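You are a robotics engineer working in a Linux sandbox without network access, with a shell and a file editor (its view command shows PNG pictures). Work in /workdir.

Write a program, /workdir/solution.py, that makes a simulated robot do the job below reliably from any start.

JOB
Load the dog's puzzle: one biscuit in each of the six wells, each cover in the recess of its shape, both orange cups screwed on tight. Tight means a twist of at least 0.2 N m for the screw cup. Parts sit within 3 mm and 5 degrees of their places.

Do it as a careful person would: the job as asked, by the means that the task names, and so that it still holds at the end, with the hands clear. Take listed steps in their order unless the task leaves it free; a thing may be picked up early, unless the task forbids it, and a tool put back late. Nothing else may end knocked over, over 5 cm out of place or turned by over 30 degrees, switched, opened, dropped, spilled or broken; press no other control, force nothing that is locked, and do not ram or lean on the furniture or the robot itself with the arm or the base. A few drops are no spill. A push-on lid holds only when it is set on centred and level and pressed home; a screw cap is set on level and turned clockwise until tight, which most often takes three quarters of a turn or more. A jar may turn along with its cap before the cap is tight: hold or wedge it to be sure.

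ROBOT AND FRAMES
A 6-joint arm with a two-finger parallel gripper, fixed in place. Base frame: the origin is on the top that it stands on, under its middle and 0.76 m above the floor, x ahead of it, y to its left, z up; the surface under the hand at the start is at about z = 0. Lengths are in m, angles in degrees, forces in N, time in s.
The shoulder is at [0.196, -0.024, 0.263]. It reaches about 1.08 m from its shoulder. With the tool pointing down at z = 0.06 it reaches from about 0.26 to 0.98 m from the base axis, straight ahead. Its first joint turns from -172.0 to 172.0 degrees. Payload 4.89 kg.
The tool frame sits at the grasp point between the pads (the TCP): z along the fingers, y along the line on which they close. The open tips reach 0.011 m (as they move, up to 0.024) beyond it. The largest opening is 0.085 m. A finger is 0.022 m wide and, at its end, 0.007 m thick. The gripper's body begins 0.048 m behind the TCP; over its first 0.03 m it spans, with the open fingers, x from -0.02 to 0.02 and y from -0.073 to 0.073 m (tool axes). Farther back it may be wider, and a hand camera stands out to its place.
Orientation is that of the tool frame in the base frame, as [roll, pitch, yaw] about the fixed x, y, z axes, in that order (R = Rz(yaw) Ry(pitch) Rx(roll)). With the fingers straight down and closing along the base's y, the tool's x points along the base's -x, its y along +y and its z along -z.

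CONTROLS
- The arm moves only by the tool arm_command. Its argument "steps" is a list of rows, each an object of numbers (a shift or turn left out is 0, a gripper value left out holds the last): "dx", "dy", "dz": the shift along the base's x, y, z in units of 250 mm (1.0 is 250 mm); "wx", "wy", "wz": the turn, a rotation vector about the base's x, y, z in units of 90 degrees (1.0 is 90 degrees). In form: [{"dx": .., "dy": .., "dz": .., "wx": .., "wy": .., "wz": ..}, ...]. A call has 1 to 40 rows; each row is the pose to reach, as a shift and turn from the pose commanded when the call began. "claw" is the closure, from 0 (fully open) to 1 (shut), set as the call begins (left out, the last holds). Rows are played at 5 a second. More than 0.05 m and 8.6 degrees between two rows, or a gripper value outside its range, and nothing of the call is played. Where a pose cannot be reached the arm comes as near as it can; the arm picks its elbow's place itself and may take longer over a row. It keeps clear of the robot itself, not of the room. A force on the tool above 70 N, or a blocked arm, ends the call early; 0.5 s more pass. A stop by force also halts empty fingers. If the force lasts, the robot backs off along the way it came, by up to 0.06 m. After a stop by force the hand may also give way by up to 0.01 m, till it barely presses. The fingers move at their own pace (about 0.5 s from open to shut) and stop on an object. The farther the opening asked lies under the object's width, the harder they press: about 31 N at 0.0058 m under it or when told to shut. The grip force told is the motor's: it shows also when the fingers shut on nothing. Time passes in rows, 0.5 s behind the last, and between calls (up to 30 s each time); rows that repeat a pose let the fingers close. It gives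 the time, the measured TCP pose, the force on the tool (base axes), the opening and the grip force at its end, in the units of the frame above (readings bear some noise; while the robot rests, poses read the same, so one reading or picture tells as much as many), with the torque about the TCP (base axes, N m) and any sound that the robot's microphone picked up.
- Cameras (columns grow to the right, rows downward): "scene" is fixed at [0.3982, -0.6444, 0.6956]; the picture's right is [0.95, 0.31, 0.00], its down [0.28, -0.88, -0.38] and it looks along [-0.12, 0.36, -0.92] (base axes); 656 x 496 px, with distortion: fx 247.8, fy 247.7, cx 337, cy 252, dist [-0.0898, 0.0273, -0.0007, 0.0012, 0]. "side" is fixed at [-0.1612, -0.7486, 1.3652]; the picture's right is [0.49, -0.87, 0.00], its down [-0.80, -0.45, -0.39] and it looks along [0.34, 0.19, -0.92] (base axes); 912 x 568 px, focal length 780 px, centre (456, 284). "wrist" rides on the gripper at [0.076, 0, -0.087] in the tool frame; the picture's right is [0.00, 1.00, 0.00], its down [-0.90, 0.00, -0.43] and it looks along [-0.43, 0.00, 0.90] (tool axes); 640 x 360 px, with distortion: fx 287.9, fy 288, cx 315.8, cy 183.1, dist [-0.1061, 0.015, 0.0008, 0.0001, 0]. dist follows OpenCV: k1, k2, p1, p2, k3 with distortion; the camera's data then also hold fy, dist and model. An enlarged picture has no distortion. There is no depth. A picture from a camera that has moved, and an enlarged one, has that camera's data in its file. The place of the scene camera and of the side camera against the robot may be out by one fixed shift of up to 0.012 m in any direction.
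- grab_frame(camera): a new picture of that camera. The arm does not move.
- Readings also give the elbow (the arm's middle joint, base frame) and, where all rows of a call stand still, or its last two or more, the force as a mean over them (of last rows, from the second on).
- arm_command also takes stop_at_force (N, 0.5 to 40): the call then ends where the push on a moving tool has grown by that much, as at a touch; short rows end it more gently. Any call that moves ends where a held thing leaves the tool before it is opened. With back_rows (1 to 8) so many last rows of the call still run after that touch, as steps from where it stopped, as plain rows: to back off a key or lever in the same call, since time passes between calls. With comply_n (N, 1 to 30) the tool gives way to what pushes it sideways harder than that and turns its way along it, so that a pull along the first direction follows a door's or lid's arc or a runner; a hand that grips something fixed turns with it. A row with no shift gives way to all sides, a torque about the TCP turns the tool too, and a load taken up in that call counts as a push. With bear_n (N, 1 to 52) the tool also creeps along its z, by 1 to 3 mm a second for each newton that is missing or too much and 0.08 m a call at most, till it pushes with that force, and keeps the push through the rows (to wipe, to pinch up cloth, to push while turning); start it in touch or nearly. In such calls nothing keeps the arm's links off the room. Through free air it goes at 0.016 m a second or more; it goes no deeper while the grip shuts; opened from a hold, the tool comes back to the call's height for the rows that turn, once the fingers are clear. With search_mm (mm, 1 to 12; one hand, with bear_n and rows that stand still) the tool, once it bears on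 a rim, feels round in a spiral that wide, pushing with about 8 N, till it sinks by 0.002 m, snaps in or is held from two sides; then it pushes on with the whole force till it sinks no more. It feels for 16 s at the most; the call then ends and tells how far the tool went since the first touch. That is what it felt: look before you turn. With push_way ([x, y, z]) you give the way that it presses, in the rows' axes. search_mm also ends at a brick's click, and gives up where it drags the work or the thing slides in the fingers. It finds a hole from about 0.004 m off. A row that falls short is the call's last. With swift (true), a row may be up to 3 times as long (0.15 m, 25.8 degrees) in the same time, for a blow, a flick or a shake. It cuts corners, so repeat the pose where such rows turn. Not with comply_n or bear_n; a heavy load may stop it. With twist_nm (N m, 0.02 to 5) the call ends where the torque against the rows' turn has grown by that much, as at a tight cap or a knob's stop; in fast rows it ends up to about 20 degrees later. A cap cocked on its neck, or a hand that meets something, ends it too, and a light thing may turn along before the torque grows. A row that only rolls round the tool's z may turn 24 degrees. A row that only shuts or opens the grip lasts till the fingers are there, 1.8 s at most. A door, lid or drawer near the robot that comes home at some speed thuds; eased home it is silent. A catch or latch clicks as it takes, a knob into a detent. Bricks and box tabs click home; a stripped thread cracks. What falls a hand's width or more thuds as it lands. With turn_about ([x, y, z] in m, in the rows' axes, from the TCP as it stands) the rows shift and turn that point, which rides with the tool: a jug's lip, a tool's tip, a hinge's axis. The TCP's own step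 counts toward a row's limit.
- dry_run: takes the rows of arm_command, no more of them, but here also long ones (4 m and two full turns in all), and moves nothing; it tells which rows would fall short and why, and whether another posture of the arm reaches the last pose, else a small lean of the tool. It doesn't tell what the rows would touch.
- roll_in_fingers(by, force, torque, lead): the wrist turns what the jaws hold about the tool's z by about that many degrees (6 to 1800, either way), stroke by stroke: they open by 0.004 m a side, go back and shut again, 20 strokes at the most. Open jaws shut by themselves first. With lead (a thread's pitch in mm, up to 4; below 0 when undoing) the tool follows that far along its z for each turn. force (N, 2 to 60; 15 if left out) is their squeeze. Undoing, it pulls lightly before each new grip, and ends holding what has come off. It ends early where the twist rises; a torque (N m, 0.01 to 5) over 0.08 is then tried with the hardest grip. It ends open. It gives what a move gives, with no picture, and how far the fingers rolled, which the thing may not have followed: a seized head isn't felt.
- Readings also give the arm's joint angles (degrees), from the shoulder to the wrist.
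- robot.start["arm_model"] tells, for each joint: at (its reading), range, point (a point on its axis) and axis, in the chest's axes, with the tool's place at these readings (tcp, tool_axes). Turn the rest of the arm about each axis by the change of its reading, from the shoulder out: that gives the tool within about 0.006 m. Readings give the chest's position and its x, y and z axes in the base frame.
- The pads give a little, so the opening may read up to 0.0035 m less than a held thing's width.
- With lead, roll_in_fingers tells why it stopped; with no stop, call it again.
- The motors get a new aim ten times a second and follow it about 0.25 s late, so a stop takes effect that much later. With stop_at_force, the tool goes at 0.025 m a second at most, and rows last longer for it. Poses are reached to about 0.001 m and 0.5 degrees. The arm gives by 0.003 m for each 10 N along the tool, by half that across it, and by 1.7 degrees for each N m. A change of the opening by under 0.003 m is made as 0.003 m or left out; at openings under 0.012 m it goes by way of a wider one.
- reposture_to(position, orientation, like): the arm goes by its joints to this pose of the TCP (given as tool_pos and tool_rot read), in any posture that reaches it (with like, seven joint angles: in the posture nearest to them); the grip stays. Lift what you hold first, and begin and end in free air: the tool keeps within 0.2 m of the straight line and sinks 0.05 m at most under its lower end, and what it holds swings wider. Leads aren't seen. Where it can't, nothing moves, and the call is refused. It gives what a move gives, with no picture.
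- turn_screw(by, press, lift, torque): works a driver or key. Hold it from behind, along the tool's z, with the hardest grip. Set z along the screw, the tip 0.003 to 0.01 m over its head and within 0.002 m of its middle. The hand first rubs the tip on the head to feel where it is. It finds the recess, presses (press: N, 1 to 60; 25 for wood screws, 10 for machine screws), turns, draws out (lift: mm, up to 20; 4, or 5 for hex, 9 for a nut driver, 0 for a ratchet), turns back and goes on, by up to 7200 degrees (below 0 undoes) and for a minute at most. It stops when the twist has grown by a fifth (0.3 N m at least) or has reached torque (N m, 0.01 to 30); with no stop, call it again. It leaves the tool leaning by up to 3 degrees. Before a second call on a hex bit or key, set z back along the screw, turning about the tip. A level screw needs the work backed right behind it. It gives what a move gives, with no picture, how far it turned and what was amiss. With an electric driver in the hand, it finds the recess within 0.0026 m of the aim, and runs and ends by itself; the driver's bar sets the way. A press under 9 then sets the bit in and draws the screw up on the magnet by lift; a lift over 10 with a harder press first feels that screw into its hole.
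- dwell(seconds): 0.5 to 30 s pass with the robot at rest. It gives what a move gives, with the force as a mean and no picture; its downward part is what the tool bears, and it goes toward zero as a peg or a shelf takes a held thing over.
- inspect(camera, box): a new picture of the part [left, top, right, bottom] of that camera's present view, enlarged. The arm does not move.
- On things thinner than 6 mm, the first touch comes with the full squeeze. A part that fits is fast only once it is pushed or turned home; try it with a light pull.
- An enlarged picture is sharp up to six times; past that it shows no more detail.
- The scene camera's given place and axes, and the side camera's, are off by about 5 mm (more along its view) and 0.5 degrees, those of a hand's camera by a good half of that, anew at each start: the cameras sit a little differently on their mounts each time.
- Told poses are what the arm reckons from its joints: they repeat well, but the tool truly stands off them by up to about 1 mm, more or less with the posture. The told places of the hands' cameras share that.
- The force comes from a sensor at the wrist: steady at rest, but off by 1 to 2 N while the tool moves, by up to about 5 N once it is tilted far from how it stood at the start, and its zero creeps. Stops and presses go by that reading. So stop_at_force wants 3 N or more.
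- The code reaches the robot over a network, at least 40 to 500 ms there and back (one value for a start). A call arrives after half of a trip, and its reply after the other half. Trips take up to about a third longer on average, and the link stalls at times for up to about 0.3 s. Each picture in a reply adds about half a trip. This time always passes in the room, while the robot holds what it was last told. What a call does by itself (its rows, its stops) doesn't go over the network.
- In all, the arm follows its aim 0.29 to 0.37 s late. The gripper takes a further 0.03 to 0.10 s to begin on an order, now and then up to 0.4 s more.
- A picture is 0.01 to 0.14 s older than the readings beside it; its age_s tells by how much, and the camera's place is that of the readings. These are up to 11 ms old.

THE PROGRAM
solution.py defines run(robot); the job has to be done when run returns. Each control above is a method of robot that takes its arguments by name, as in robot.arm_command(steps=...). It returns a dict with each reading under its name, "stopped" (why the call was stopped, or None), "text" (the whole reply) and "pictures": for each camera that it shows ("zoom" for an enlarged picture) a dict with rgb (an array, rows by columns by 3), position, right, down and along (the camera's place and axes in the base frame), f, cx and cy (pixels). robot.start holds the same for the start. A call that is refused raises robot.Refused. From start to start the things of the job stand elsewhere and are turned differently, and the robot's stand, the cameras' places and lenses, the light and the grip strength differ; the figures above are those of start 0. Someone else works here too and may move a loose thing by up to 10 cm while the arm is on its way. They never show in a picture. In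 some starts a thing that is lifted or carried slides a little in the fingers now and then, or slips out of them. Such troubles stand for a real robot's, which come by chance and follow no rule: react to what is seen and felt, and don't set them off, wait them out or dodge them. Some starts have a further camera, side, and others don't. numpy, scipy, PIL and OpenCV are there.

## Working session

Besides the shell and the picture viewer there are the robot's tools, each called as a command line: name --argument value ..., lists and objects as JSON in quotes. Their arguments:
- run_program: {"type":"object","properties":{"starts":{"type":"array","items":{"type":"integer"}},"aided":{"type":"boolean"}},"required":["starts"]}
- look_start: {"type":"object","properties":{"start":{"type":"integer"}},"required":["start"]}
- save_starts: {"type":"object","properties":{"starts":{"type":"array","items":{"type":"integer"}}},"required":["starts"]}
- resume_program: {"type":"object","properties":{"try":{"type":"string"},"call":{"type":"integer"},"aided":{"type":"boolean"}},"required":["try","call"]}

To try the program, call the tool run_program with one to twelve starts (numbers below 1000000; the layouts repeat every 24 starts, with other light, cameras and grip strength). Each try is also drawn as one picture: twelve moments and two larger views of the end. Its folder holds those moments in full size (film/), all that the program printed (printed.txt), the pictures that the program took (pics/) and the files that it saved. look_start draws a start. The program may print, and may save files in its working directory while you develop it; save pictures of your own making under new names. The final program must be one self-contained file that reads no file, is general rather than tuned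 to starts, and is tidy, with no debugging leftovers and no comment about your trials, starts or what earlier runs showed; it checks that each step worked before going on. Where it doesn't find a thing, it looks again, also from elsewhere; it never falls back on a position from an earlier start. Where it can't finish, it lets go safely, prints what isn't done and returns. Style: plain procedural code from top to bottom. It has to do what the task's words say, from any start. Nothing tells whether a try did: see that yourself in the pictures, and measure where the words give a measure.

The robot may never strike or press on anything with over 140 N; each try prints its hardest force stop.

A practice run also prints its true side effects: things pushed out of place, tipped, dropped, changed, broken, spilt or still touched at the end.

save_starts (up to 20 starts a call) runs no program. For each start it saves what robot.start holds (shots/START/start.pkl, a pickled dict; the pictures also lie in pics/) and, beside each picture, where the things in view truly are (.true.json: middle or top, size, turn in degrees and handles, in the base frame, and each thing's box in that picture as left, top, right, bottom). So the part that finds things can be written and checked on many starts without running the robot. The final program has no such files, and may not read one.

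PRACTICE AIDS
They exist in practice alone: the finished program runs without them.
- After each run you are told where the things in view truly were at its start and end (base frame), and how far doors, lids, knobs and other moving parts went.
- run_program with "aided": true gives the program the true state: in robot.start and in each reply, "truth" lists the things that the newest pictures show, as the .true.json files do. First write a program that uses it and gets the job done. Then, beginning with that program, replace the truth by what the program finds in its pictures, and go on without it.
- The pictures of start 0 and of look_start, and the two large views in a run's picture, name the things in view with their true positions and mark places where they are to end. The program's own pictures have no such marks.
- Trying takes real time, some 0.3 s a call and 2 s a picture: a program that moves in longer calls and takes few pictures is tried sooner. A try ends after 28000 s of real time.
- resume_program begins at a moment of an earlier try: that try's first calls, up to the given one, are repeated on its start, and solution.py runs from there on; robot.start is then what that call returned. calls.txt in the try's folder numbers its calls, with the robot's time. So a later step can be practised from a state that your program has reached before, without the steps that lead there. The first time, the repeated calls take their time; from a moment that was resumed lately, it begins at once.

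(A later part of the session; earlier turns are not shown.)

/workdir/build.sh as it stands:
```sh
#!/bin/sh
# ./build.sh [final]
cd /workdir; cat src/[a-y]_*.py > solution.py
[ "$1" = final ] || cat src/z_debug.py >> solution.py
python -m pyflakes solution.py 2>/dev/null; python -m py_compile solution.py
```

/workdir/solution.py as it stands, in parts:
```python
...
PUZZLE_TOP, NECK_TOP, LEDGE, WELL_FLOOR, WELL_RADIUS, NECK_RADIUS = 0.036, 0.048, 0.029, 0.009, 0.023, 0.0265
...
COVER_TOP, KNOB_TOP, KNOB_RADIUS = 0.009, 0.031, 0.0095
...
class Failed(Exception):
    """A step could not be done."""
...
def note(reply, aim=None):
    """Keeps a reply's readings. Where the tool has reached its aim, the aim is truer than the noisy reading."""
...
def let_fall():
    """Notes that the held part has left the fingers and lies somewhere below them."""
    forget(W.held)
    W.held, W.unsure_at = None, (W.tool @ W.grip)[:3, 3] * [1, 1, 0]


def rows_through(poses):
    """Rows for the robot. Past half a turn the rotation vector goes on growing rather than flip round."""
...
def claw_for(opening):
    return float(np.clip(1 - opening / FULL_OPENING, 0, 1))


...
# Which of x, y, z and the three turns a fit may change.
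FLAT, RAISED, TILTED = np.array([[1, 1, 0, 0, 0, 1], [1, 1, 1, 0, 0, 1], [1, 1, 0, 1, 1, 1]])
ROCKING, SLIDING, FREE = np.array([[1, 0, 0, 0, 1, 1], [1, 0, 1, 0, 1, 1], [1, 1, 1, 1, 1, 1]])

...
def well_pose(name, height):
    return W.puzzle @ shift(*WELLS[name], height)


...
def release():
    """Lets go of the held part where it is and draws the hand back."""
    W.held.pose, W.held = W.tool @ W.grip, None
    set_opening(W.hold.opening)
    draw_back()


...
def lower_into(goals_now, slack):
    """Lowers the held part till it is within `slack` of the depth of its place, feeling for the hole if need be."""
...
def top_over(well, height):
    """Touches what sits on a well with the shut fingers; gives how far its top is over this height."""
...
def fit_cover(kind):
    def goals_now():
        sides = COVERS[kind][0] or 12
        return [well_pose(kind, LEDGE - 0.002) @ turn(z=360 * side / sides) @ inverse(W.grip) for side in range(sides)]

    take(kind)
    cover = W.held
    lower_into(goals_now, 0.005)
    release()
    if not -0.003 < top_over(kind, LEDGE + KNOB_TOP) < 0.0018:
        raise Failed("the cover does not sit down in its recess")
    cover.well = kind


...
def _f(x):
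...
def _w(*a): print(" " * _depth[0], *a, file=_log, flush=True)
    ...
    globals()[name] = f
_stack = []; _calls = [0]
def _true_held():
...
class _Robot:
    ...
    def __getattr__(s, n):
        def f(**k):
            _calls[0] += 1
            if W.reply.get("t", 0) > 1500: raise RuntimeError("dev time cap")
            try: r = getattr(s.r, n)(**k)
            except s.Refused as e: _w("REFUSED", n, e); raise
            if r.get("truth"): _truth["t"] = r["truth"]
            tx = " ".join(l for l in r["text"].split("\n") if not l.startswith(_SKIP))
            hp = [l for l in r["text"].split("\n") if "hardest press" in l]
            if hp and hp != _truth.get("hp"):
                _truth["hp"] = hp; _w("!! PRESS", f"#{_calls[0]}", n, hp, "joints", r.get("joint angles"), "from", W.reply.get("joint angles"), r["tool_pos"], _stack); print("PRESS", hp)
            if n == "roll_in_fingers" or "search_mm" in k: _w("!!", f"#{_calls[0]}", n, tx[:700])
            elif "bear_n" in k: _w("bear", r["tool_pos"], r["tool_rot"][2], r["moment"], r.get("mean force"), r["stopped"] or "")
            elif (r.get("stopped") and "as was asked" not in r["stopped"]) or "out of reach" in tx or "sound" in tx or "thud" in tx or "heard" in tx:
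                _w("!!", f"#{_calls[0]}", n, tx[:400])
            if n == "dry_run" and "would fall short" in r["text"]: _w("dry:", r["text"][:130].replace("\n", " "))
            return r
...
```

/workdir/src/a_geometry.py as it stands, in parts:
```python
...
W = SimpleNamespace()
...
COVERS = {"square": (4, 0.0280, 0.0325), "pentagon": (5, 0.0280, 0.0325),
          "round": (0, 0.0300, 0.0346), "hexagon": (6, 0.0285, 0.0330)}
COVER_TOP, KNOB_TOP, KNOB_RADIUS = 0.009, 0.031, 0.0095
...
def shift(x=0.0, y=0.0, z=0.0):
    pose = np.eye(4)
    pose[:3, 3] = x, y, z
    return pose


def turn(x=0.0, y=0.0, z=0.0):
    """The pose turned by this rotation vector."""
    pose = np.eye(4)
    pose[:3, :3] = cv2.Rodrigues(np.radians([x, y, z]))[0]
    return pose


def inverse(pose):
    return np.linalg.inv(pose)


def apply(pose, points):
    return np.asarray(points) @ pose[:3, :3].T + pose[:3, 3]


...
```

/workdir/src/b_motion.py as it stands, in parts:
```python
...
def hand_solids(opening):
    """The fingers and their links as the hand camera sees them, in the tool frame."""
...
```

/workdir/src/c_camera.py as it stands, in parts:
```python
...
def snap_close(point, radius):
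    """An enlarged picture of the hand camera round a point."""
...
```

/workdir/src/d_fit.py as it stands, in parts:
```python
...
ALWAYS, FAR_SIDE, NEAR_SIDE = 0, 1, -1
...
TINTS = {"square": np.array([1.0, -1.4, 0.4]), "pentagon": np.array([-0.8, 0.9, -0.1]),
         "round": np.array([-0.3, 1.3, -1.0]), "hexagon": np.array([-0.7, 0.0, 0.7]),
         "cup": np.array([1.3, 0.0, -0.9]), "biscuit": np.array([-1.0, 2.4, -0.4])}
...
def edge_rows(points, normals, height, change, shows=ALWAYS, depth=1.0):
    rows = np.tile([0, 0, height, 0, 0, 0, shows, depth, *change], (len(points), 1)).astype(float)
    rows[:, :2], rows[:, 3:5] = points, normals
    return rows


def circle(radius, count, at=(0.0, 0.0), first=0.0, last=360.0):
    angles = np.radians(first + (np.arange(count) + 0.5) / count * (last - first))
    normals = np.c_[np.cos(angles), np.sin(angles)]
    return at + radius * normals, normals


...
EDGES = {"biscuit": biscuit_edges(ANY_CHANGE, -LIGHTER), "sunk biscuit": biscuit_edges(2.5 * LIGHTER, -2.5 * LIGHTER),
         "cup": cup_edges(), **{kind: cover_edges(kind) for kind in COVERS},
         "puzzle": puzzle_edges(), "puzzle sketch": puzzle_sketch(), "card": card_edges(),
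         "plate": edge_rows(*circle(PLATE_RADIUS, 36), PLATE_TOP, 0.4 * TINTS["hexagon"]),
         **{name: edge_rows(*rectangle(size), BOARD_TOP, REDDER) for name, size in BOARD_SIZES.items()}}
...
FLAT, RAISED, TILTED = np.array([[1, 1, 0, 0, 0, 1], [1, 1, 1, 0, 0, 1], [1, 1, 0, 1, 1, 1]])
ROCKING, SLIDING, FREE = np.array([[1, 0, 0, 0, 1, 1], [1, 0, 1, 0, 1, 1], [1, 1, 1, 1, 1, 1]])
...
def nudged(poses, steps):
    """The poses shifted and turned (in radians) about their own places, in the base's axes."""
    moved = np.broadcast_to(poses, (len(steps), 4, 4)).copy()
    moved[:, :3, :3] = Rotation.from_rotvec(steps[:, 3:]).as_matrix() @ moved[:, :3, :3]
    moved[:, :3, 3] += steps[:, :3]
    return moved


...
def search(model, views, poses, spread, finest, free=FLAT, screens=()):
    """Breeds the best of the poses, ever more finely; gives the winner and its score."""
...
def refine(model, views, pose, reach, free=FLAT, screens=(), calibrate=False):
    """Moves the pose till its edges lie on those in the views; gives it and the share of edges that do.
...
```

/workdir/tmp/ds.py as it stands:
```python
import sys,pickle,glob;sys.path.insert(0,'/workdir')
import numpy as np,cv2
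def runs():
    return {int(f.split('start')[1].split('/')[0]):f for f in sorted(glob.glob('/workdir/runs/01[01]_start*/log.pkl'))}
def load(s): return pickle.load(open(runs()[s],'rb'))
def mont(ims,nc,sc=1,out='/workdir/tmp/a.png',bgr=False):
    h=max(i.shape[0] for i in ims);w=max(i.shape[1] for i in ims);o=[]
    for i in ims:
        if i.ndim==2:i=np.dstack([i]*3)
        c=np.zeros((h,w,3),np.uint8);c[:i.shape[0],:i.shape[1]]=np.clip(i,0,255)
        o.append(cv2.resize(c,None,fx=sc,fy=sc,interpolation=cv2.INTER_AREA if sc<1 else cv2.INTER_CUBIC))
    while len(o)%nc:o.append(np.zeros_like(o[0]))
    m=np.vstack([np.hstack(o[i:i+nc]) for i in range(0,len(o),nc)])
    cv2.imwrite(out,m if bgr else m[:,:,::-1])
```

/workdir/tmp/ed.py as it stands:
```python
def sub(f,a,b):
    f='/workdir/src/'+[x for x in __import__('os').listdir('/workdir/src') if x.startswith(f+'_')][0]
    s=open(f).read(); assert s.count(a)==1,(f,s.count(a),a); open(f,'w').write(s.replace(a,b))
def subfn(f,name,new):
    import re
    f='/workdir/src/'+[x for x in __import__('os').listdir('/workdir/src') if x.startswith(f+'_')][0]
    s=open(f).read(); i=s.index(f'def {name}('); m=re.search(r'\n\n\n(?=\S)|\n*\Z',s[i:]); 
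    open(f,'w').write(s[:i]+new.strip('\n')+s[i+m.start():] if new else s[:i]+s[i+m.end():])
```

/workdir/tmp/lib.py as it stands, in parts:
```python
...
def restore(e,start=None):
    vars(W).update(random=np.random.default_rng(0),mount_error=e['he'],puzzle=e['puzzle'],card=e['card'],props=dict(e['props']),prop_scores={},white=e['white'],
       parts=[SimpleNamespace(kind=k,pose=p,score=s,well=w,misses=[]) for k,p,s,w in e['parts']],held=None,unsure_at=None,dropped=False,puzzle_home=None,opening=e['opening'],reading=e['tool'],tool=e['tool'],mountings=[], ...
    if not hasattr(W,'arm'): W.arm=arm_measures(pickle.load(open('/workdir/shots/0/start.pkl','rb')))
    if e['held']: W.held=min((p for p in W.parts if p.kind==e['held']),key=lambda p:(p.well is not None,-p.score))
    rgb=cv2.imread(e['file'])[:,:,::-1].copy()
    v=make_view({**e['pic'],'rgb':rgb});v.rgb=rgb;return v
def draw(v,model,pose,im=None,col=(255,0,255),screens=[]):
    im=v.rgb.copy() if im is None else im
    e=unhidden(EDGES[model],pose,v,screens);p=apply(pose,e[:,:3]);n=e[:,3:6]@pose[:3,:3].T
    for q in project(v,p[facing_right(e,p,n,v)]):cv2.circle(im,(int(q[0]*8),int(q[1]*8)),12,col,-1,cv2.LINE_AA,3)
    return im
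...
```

```bash
cd /workdir/tmp; cat > v1.py <<'E'
SINKING=np.array([0,0,1,0,0,1])
D1,D2,D3,STEM=map(float,os.environ.get('P','0,0.06,0.12,0').split(','))
if STEM:
    for k in COVERS: EDGES[k]=np.vstack([EDGES[k],edge_rows(*circle(0.0085,24),COVER_TOP,-TINTS[k],NEAR_SIDE,0.004)])
def check_grip():
    kind = W.held.kind
    view = snap_close(apply(W.tool @ W.grip, [0, 0, 0.01]), 0.03 if kind == "biscuit" else 0.04)
    view.camera, view.hand = inverse(W.tool) @ view.camera, hand_solids(W.opening)
    fits = [refine(kind, [view], W.grip, 0.0015)]
    seeds = nudged(W.grip, np.array([[0, 0, z, 0, 0, np.radians(yaw)] for z in np.arange(-0.004, 0.012, 0.001) for yaw in range(-15, 16, 3)]))
    sunk = search(kind, [view], seeds, 0.0012, 0.0004, SINKING)[0]
    for start, free, spread, doubt in ((sunk, FLAT, 0.0004, D1), (W.grip, ROCKING, 0.003, D2), (W.grip, SLIDING, 0.002, D3), (sunk, SLIDING, 0.004, D3)):
        slid, _ = search(kind, [view], np.array([start]), spread, 0.0004, free)
        slid, share = refine(kind, [view], slid, 0.001, free)
        fits.append((slid, share - doubt))
    grip, share = max(fits, key=lambda fit: fit[1])
    if share > 0.35:
        W.grip = grip
E
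export OMP_NUM_THREADS=1 OPENBLAS_NUM_THREADS=1; for p in 0.02,0.08,0.12,0 0.02,0.08,0.12,1; do echo P=$p; P=$p python g3.py c v1.py; done
```

```text
P=0.02,0.08,0.12,0
019_start116 205 square True prior [-1.9 -0.1  7.4  0.3 -4. ] after [-6.4 -0.1  7.5 -1.2 -3.9] true tilt 1
019_start116 213 square False prior [-5.3  0.3  5.2 -0.4 -1.2] after [-2.7  0.4  4.9 -3.8 -2.2] true tilt 0
019_start116 221 square False prior [-3.4  0.2  3.1  0.  -1.5] after [-2.9  0.3  2.9 -2.1 -2.2] true tilt 0
025_start153 226 square False prior [-2.5  0.1  1.6  8.   0.9] after [-2.6 -0.1  1.6  8.   1.1] true tilt 8
029_start154 315 hexagon False prior [-3.   1.1  6.8 13.5  8.4] after [-3.1  1.6  6.8 13.6  8.3] true tilt 14
029_start154 323 hexagon False prior [-0.9  1.1  0.3  6.5 10.4] after [-0.9  0.7  1.2  5.   3.4] true tilt 7
029_start154 331 hexagon False prior [ 2.7  1.6 -2.2  4.2  3.3] after [ 1.8  0.7 -2.2  3.8 -0.3] true tilt 5
029_start158 276 pentagon False prior [ 1.9 -1.  -1.7 -0.2 -0.3] after [ 1.8 -1.7 -1.7 -0.2 -0.3] true tilt 0
029_start165 286 pentagon False prior [ 1.9  0.2 -2.8 -0.7  0.1] after [ 2.   0.  -2.8 -0.7 -0.1] true tilt 0
cup 106 rms prior [0.9  0.85 0.86 0.6  0.  ] after [0.8  0.92 0.49 0.6  0.  ] med [ 0.13 -0.18  0.09 -0.2   0.  ]
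hexagon 52 rms prior [1.03 1.   1.19 0.5  1.  ] after [0.92 0.84 0.58 0.49 0.62] med [ 0.05 -0.19 -0.16 -0.31  0.06]
pentagon 54 rms prior [0.8  0.75 1.7  0.5  0.51] after [0.84 0.84 0.62 0.5  0.47] med [ 0.2  -0.26 -0.13  0.    0.09]
round 50 rms prior [0.84 0.78 0.59 0.43 0.  ] after [0.89 0.88 0.53 0.43 0.  ] med [-0.13 -0.22 -0.03  0.    0.  ]
square 52 rms prior [1.04 1.06 1.29 0.51 1.58] after [1.22 0.86 1.22 0.52 0.75] med [ 0.23 -0.15 -0.16 -0.31 -0.01]
P=0.02,0.08,0.12,1
019_start116 205 square True prior [-1.9 -0.1  7.4  0.3 -4. ] after [-1.9 -0.3  2.3 -1.4  2.4] true tilt 1
019_start116 213 square False prior [-5.3  0.3  5.2 -0.4 -1.2] after [-3.1  0.5  5.2 -0.5 -2.5] true tilt 0
019_start116 221 square False prior [-3.4  0.2  3.1  0.  -1.5] after [-3.   0.2  3.1  0.  -2.7] true tilt 0
025_start153 226 square False prior [-2.5  0.1  1.6  8.   0.9] after [-2.7 -0.1  1.6  8.   1.2] true tilt 8
029_start154 315 hexagon False prior [-3.   1.1  6.8 13.5  8.4] after [-3.3  1.7  6.8 13.4  5.5] true tilt 14
029_start154 323 hexagon False prior [-0.9  1.1  0.3  6.5 10.4] after [-1.4  0.9  0.3  5.1  3.7] true tilt 7
029_start154 331 hexagon False prior [ 2.7  1.6 -2.2  4.2  3.3] after [ 1.1  1.2 -2.2  4.1  1.9] true tilt 5
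029_start162 274 square True prior [-0.9 -0.1 -0.7  1.  -8.2] after [-1.2 -0.1 -0.7  0.2 -3.6] true tilt 1
029_start162 328 round True prior [-1.8  0.2  1.6  1.   0. ] after [-2.8 -0.7  1.6  1.   0. ] true tilt 1
029_start165 286 pentagon False prior [ 1.9  0.2 -2.8 -0.7  0.1] after [ 1.8  0.1 -2.8 -0.7  0.1] true tilt 0
cup 106 rms prior [0.9  0.85 0.86 0.6  0.  ] after [0.8  0.92 0.49 0.6  0.  ] med [ 0.13 -0.18  0.09 -0.2   0.  ]
hexagon 52 rms prior [1.03 1.   1.19 0.5  1.  ] after [0.94 0.82 0.62 0.49 1.1 ] med [-0.44 -0.18 -0.22 -0.34  0.02]
pentagon 54 rms prior [0.8  0.75 1.7  0.5  0.51] after [0.82 0.78 0.64 0.5  0.84] med [-0.06 -0.21 -0.23  0.    0.09]
round 50 rms prior [0.84 0.78 0.59 0.43 0.  ] after [1.   0.89 0.65 0.43 0.  ] med [-0.28 -0.21 -0.09  0.    0.  ]
square 52 rms prior [1.04 1.06 1.29 0.51 1.58] after [0.83 0.85 0.77 0.51 0.91] med [ 0.05 -0.18 -0.16 -0.27 -0.  ]
```

```bash
cd /workdir/tmp; cat > g4.py <<'E'
from lib import *
import lib
exec(open('v1.py').read(),vars(lib))
cases=pickle.load(open('g2.pkl','rb')); ims=[]
for run,n in (('019_start116',205),('025_start153',226),('029_start154',315)):
    c=[c for c in cases if c['run']==run and c['e']['n']==n][0]
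    v=restore(c['e']); W.held=SimpleNamespace(kind=c['kind']); lib.snap_close=lambda *a:v; W.tool=c['e']['tool']
    prior=W.grip.copy(); lib.check_grip(); k=c['kind']
    im=draw(v,k,W.grip)
    if n==205:
        g=shift(-.0015,0,.0074)@turn(z=4)@prior; im=draw(v,k,g,im,(0,255,0)); print(refine(k,[v],g,.001),refine(k,[v],W.grip,.001)[1])
    ims.append(cv2.resize(im,(800,450)))
mont(ims,2,1.0)
E
python g4.py
```

```text
(array([[-0.81, -0.5 ,  0.31, -0.01],
       [-0.53,  0.85,  0.01, -0.  ],
       [-0.27, -0.15, -0.95,  0.05],
       [ 0.  ,  0.  ,  0.  ,  1.  ]]), np.float64(0.5405405405405406)) 0.6216216216216216
```

View /workdir/tmp/a.png

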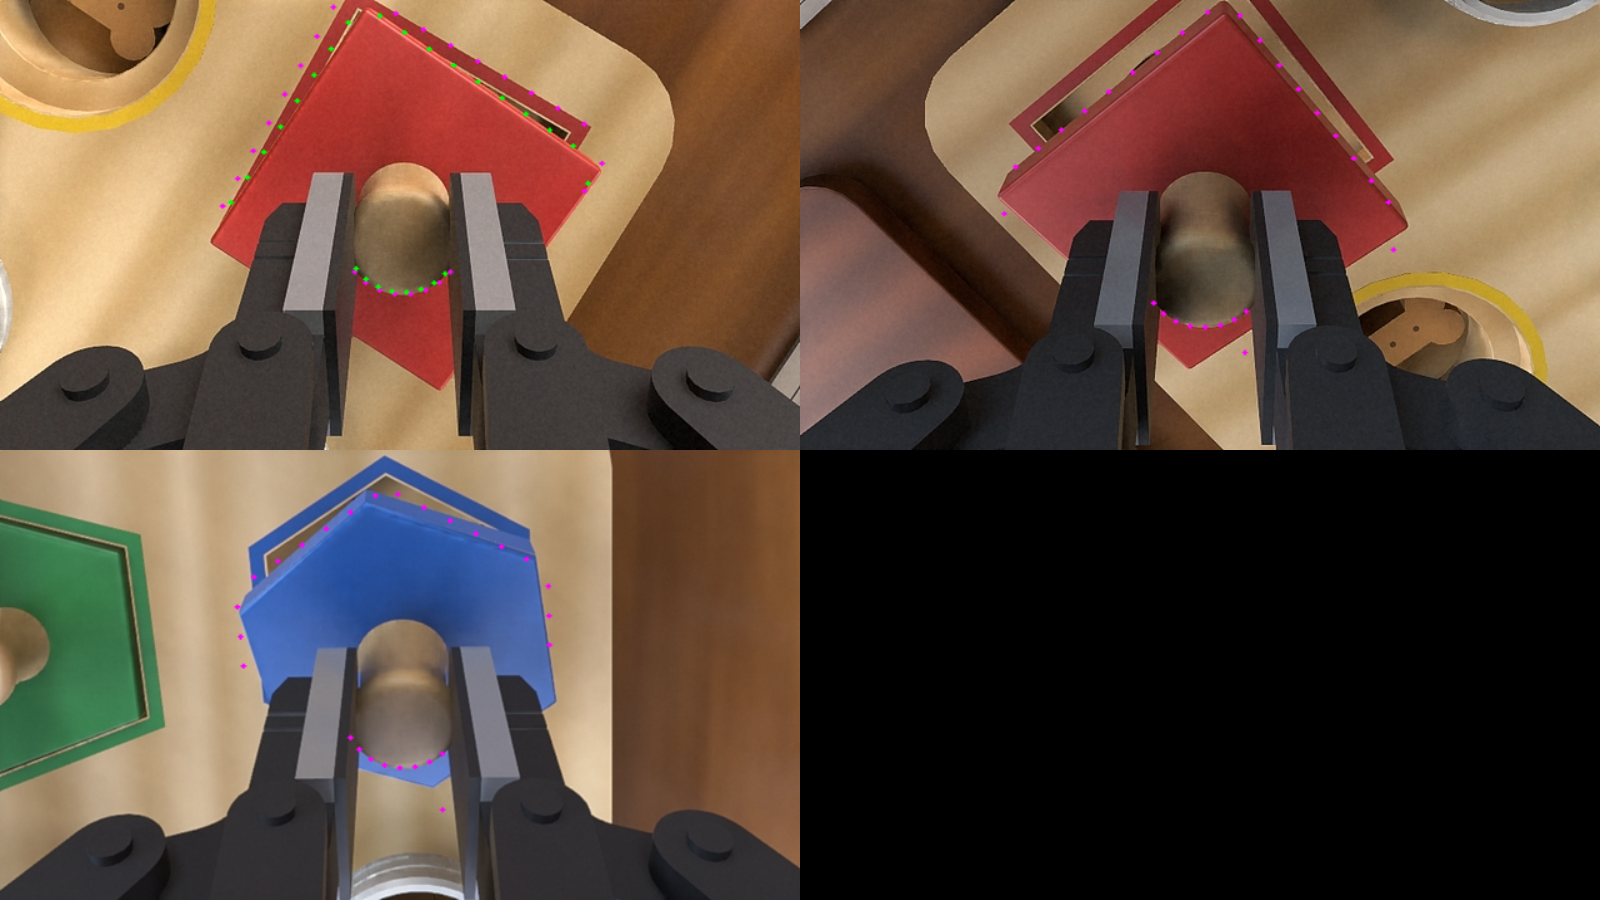

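```bash
cd /workdir/tmp; export OMP_NUM_THREADS=1 OPENBLAS_NUM_THREADS=1; echo base; python g3.py b;  for p in 0.02,0.06,0.12,0; do echo P=$p; P=$p python g3.py b v1.py; done; P=0.02,0.06,0.12,0 python g3.py c v1.py
```

```text
base
016_start77 255 biscuit True prior [-1.1 -0.5 -1.  16.   0.4] after [-0.7 -2.  -1.  16.   0.1] true tilt 16
017_start76 132 biscuit True prior [ -1.    0.4   0.8 178.4   0. ] after [ -0.5   1.2   0.8 178.4   0.3] true tilt 179
017_start88 139 biscuit True prior [-0.3  0.2  3.5  0.9  1.4] after [-3.   0.2  3.5 -2.1  0.5] true tilt 1
017_start90 73 biscuit True prior [-1.7 -0.4  2.2  0.   1.4] after [-2.5  0.1  2.2  0.   0.4] true tilt 0
018_start105 90 biscuit True prior [-0.6  0.2  2.8 -0.7  1.1] after [-3.3  0.2  2.8 -3.7 -0.2] true tilt 0
018_start97 109 biscuit True prior [-0.9 -0.8  2.8  1.   1.5] after [-2.9 -1.   2.8  1.   0.1] true tilt 1
029_start164 69 biscuit True prior [-1.   0.   2.7  0.   1.2] after [-2.7 -0.   2.7  0.   1.2] true tilt 0
029_start164 94 biscuit True prior [ 0.6 -0.6  3.6  1.   0.8] after [-0.7 -0.6  3.6  1.   0. ] true tilt 1
029_start165 230 biscuit True prior [ 0.1 -0.3  2.8  0.   1.5] after [-2.1 -1.4  2.8  0.  -0.2] true tilt 0
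biscuit 330 rms prior [0.94 0.76 0.76 9.9  0.73] after [0.94 0.85 0.76 9.9  0.57] med [ 0.08 -0.21 -0.1   0.   -0.04]
P=0.02,0.06,0.12,0
016_start77 255 biscuit True prior [-1.1 -0.5 -1.  16.   0.4] after [-0.7 -2.  -1.  16.   0.1] true tilt 16
017_start76 132 biscuit True prior [ -1.    0.4   0.8 178.4   0. ] after [ -0.5   1.2   0.8 178.4   0.3] true tilt 179
017_start90 73 biscuit True prior [-1.7 -0.4  2.2  0.   1.4] after [-2.5  0.1  2.2  0.   0.4] true tilt 0
018_start97 109 biscuit True prior [-0.9 -0.8  2.8  1.   1.5] after [-2.9 -1.   2.8  1.   0.1] true tilt 1
029_start164 94 biscuit True prior [ 0.6 -0.6  3.6  1.   0.8] after [-0.7 -0.6  3.6  1.   0. ] true tilt 1
biscuit 330 rms prior [0.94 0.76 0.76 9.9  0.73] after [0.9  0.86 0.68 9.9  0.55] med [ 0.12 -0.22 -0.11  0.   -0.04]
019_start116 205 square True prior [-1.9 -0.1  7.4  0.3 -4. ] after [-6.4 -0.1  7.5 -1.2 -3.9] true tilt 1
019_start116 213 square False prior [-5.3  0.3  5.2 -0.4 -1.2] after [-2.7  0.4  4.9 -3.8 -2.2] true tilt 0
019_start116 221 square False prior [-3.4  0.2  3.1  0.  -1.5] after [-2.9  0.3  2.9 -2.1 -2.2] true tilt 0
025_start153 226 square False prior [-2.5  0.1  1.6  8.   0.9] after [-2.6 -0.1  1.6  8.   1.1] true tilt 8
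029_start154 315 hexagon False prior [-3.   1.1  6.8 13.5  8.4] after [-3.1  1.6  6.8 13.6  8.3] true tilt 14
029_start154 323 hexagon False prior [-0.9  1.1  0.3  6.5 10.4] after [-0.9  0.7  1.2  5.   3.4] true tilt 7
029_start154 331 hexagon False prior [ 2.7  1.6 -2.2  4.2  3.3] after [ 1.8  0.7 -2.2  3.8 -0.3] true tilt 5
029_start158 276 pentagon False prior [ 1.9 -1.  -1.7 -0.2 -0.3] after [ 1.8 -1.7 -1.7 -0.2 -0.3] true tilt 0
029_start165 286 pentagon False prior [ 1.9  0.2 -2.8 -0.7  0.1] after [ 2.   0.  -2.8 -0.7 -0.1] true tilt 0
cup 106 rms prior [0.9  0.85 0.86 0.6  0.  ] after [0.8  0.92 0.49 0.6  0.  ] med [ 0.13 -0.18  0.09 -0.2   0.  ]
hexagon 52 rms prior [1.03 1.   1.19 0.5  1.  ] after [0.92 0.84 0.58 0.49 0.62] med [ 0.05 -0.19 -0.16 -0.31  0.06]
pentagon 54 rms prior [0.8  0.75 1.7  0.5  0.51] after [0.84 0.84 0.62 0.5  0.47] med [ 0.2  -0.26 -0.13  0.    0.09]
round 50 rms prior [0.84 0.78 0.59 0.43 0.  ] after [0.89 0.88 0.53 0.43 0.  ] med [-0.13 -0.22 -0.03  0.    0.  ]
square 52 rms prior [1.04 1.06 1.29 0.51 1.58] after [1.22 0.86 1.22 0.52 0.75] med [ 0.23 -0.15 -0.16 -0.31 -0.01]
```

```bash
cd /workdir/tmp; export OMP_NUM_THREADS=1 OPENBLAS_NUM_THREADS=1; for p in -0.01,0.06,0.12,0; do echo P=$p; P=$p python g3.py b v1.py;  P=$p python g3.py c v1.py | grep -v False; done; grep -A12 'FAILED take the biscuit is no' ../runs/029_start156/log.txt | tail -12 | cut -c1-200;  grep -B3 -A22 'survey \[ 18[0-9]\.. *-4[5-7]' ../runs/029_start156/log.txt | grep -E 'measure_part|refine|approach' | tail -30 | cut -c1-150
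```

```text
P=-0.01,0.06,0.12,0
016_start77 255 biscuit True prior [-1.1 -0.5 -1.  16.   0.4] after [-1.  -2.  -0.5 16.   0.4] true tilt 16
017_start76 132 biscuit True prior [ -1.    0.4   0.8 178.4   0. ] after [ -0.8   1.2   1.3 178.4   0.3] true tilt 179
018_start97 109 biscuit True prior [-0.9 -0.8  2.8  1.   1.5] after [-2.9 -1.   2.8  1.   0.1] true tilt 1
025_start149 135 biscuit True prior [ 2.  -0.6 -0.3  2.   0.4] after [ 2.1 -1.2 -1.9  2.   0.5] true tilt 2
029_start154 98 biscuit True prior [ 2.6 -0.5  1.   0.  -0.9] after [ 2.7 -1.4 -0.6  0.  -1.1] true tilt 0
029_start161 180 biscuit True prior [ 2.2  1.4 -0.8  1.6 -0. ] after [ 2.3  1.2 -1.7  1.6 -0.1] true tilt 2
biscuit 330 rms prior [0.94 0.76 0.76 9.9  0.73] after [0.94 0.86 0.73 9.9  0.55] med [ 0.17 -0.24 -0.21  0.   -0.06]
018_start103 553 hexagon True prior [ 2.1  0.4 -0.3  0.  -0.8] after [ 1.9 -0.5 -2.9  0.  -0.1] true tilt 0
019_start116 205 square True prior [-1.9 -0.1  7.4  0.3 -4. ] after [-6.4 -0.1  7.5 -1.2 -3.9] true tilt 1
019_start128 327 hexagon True prior [ 2.1  0.3 -1.4 -0.3  0. ] after [ 2.   0.2 -2.3 -0.3  0.1] true tilt 0
029_start159 196 square True prior [ 3.3 -1.9  1.5  1.  -0. ] after [ 2.7 -1.2 -1.5  0.9  0.4] true tilt 1
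cup 106 rms prior [0.9  0.85 0.86 0.6  0.  ] after [0.84 0.92 0.63 0.6  0.  ] med [ 0.18 -0.17 -0.27 -0.2   0.  ]
hexagon 52 rms prior [1.03 1.   1.19 0.5  1.  ] after [0.95 0.84 0.92 0.49 0.7 ] med [ 0.18 -0.16 -0.46 -0.31  0.05]
pentagon 54 rms prior [0.8  0.75 1.7  0.5  0.51] after [0.9  0.84 0.74 0.5  0.46] med [ 0.24 -0.29 -0.53  0.    0.  ]
round 50 rms prior [0.84 0.78 0.59 0.43 0.  ] after [0.84 0.89 0.68 0.43 0.  ] med [ 0.03 -0.2  -0.3   0.    0.  ]
square 52 rms prior [1.04 1.06 1.29 0.51 1.58] after [1.34 0.85 1.3  0.52 0.77] med [ 0.44 -0.18 -0.51 -0.31 -0.01]
 [282s #158] load_biscuit near neck
  [282s #158] take biscuit
   [282s #158] survey [ 184.7 -470.2    7.1] 0.2
    look_at True [-88.1   0.5   0.1  14.6  -3.3 -12.5]
    note_parts bis(183,-455 0.67) bis(290,-450 0.53) cup(771,-299 0.81) hex(876,-298 0.80) cup(713,-477 0.79) pen(673,-298 0.77) rou(773,-402 0.77) squ(874,-402 0.74)
    -> survey True
    search biscuit (v162) (<183.5 -455.1 3.9 y-0.1 t37.9>,0.6867)
    refine biscuit (<183.6 -455.1 7.5 y-0.1 t39.4>,0.8235)
    search biscuit (v162) (<183.8 -461.7 0.0 y-5.5 t0.0>,0.2474)
    refine biscuit (<183.9 -461.9 0.0 y-6.0 t0.0>,0.4706)
    refine biscuit (<183.6 -455.1 7.5 y-0.1 t39.4>,0.8235)
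   measure_part True
    refine biscuit (<184.7 -470.2 7.1 y1.5 t43.9>,0.7206)
    refine biscuit (<183.2 -461.5 0.0 y7.3 t0.0>,0.4265)
    refine biscuit (<184.7 -470.2 7.1 y1.5 t43.9>,0.7206)
   measure_part True
    refine biscuit (<184.8 -470.2 7.7 y1.6 t44.3>,0.5726)
    refine biscuit (<183.2 -461.1 0.0 y5.3 t0.0>,0.3952)
    refine biscuit (<184.5 -470.4 7.7 y1.2 t44.3>,0.3382)
   measure_part False
   approach (ends,<181.5 -456.8 35.1 y92.8 t13.7>) [-94.    0.4   0.   12.9   4.4  -6.6]
    refine biscuit (<184.6 -470.2 8.6 y1.5 t44.4>,0.5333)
    refine biscuit (<183.2 -461.1 0.0 y5.3 t0.0>,0.4167)
    refine biscuit (<184.5 -470.4 8.6 y1.2 t44.4>,0.3676)
    refine biscuit (<183.6 -455.1 7.5 y-0.1 t39.4>,0.8235)
    refine biscuit (<183.9 -461.9 0.0 y-6.0 t0.0>,0.4706)
    refine biscuit (<183.6 -455.1 7.5 y-0.1 t39.4>,0.8235)
   measure_part True
    refine biscuit (<183.5 -455.2 5.9 y-0.1 t38.3>,0.9032)
    refine biscuit (<183.8 -461.8 0.0 y-6.1 t0.0>,0.3952)
    refine biscuit (<183.5 -455.2 5.9 y-0.1 t38.3>,0.8235)
   measure_part True
   approach (ends,<183.5 -472.4 27.5 y89.9 t38.3>) [-91.    0.5   0.   38.3  -0.5  -0.7]
    refine biscuit (<183.5 -455.2 5.9 y-0.1 t38.4>,0.9333)
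    refine biscuit (<183.1 -461.4 0.0 y3.1 t0.0>,0.5056)
    refine biscuit (<183.4 -455.3 5.9 y-0.2 t38.4>,0.8235)
```

```bash
cd /workdir; python - <<'E'
import sys; sys.path.insert(0,'tmp')
from ed import *
subfn('f','check_grip','''
def check_grip():
    """Measures how the part sits in the fingers, where it may have sunk, turned or rocked."""
    kind = W.held.kind
    view = snap_close(apply(W.tool @ W.grip, [0, 0, 0.01]), 0.03 if kind == "biscuit" else 0.04)
    view.camera, view.hand = inverse(W.tool) @ view.camera, hand_solids(W.opening)
    slides = np.array([[0, 0, depth / 1000, 0, 0, np.radians(yaw)]
                       for depth, yaw in product(range(-4, 12), range(-15, 16, 3))])
    sunk, _ = search(kind, [view], nudged(W.grip, slides), 0.0012, 0.0004, SINKING)
    fits = [refine(kind, [view], W.grip, 0.0015)]
    for start, free, spread, doubt in ((sunk, FLAT, 0.0004, 0.02), (W.grip, ROCKING, 0.003, 0.06),
                                       (W.grip, SLIDING, 0.002, 0.12), (sunk, SLIDING, 0.004, 0.12)):
        slid, _ = search(kind, [view], np.array([start]), spread, 0.0004, free)
        slid, share = refine(kind, [view], slid, 0.001, free)
        fits.append((slid, share - doubt))
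    grip, share = max(fits, key=lambda fit: fit[1])
    if share > 0.35:
        W.grip = grip
''')
sub('d','''FLAT, RAISED, TILTED = np.array([[1, 1, 0, 0, 0, 1], [1, 1, 1, 0, 0, 1], [1, 1, 0, 1, 1, 1]])
ROCKING, SLIDING, FREE = np.array([[1, 0, 0, 0, 1, 1], [1, 0, 1, 0, 1, 1], [1, 1, 1, 1, 1, 1]])''',
'''FLAT, RAISED, TILTED, FREE = np.array([[1, 1, 0, 0, 0, 1], [1, 1, 1, 0, 0, 1], [1, 1, 0, 1, 1, 1], [1, 1, 1, 1, 1, 1]])
SINKING, ROCKING, SLIDING = np.array([[0, 0, 1, 0, 0, 1], [1, 0, 0, 0, 1, 1], [1, 0, 1, 0, 1, 1]])''')
sub('h','top_over(kind, LEDGE + KNOB_TOP) < 0.0018','top_over(kind, LEDGE + KNOB_TOP) < 0.0022')
sub('z','W.reply.get("t", 0) > 1500','W.reply.get("t", 0) > _CAP[0]')
sub('z','_stack = []; _calls = [0]','_stack = []; _calls = [0]; _CAP = [1500]')
E
cat > tmp/x_drop.py <<'E'

_CAP[0] = 3200
_rng = np.random.default_rng(); _fo = follow; _nd = [0]; _fresh = [False]
_tk = take
def take(kind):
    _tk(kind); _fresh[0] = _nd[0] < 2
    _nd[0] = _nd[0] + 1 if _fresh[0] else 0
def follow(poses, **o):
    poses = list(poses)
    if W.held is not None and _fresh[0] and _stack and _stack[-1] == "line_up" and len(poses) > 3:
        _fresh[0] = False
        k = int(_rng.integers(1, len(poses)))
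        _fo(poses[:k]); kind = W.held.kind; at = W.tool @ W.grip
        rest = (poses[k:k + 4] + [poses[-1]] * 3)[:4]
        let_fall(); W.dropped = True
        r = W.robot.arm_command(steps=rows_through(rest), claw=claw_for(W.opening + 0.012))
        note(r, rest[-1]); W.unsure_at = (W.tool @ W.grip)[:3, 3] * [1, 1, 0]
        _w("DROP", kind, _f(at), _f(inverse(W.puzzle) @ at))
        raise Failed(f"(test) dropped {kind}")
    return _fo(poses, **o)
def twist_tight():
    return True
_rc = roll_cup
def screw_cup(neck):
    take("cup"); cup = W.held
    lower_into(lambda: [well_pose(neck, NECK_TOP - 0.008) @ turn(z=yaw) @ inverse(W.grip) for yaw in range(0, 360, 30)], 0.005)
    cup.well = neck; release()
E
./build.sh; cat tmp/x_drop.py >> solution.py
```

```text
(no output)
```

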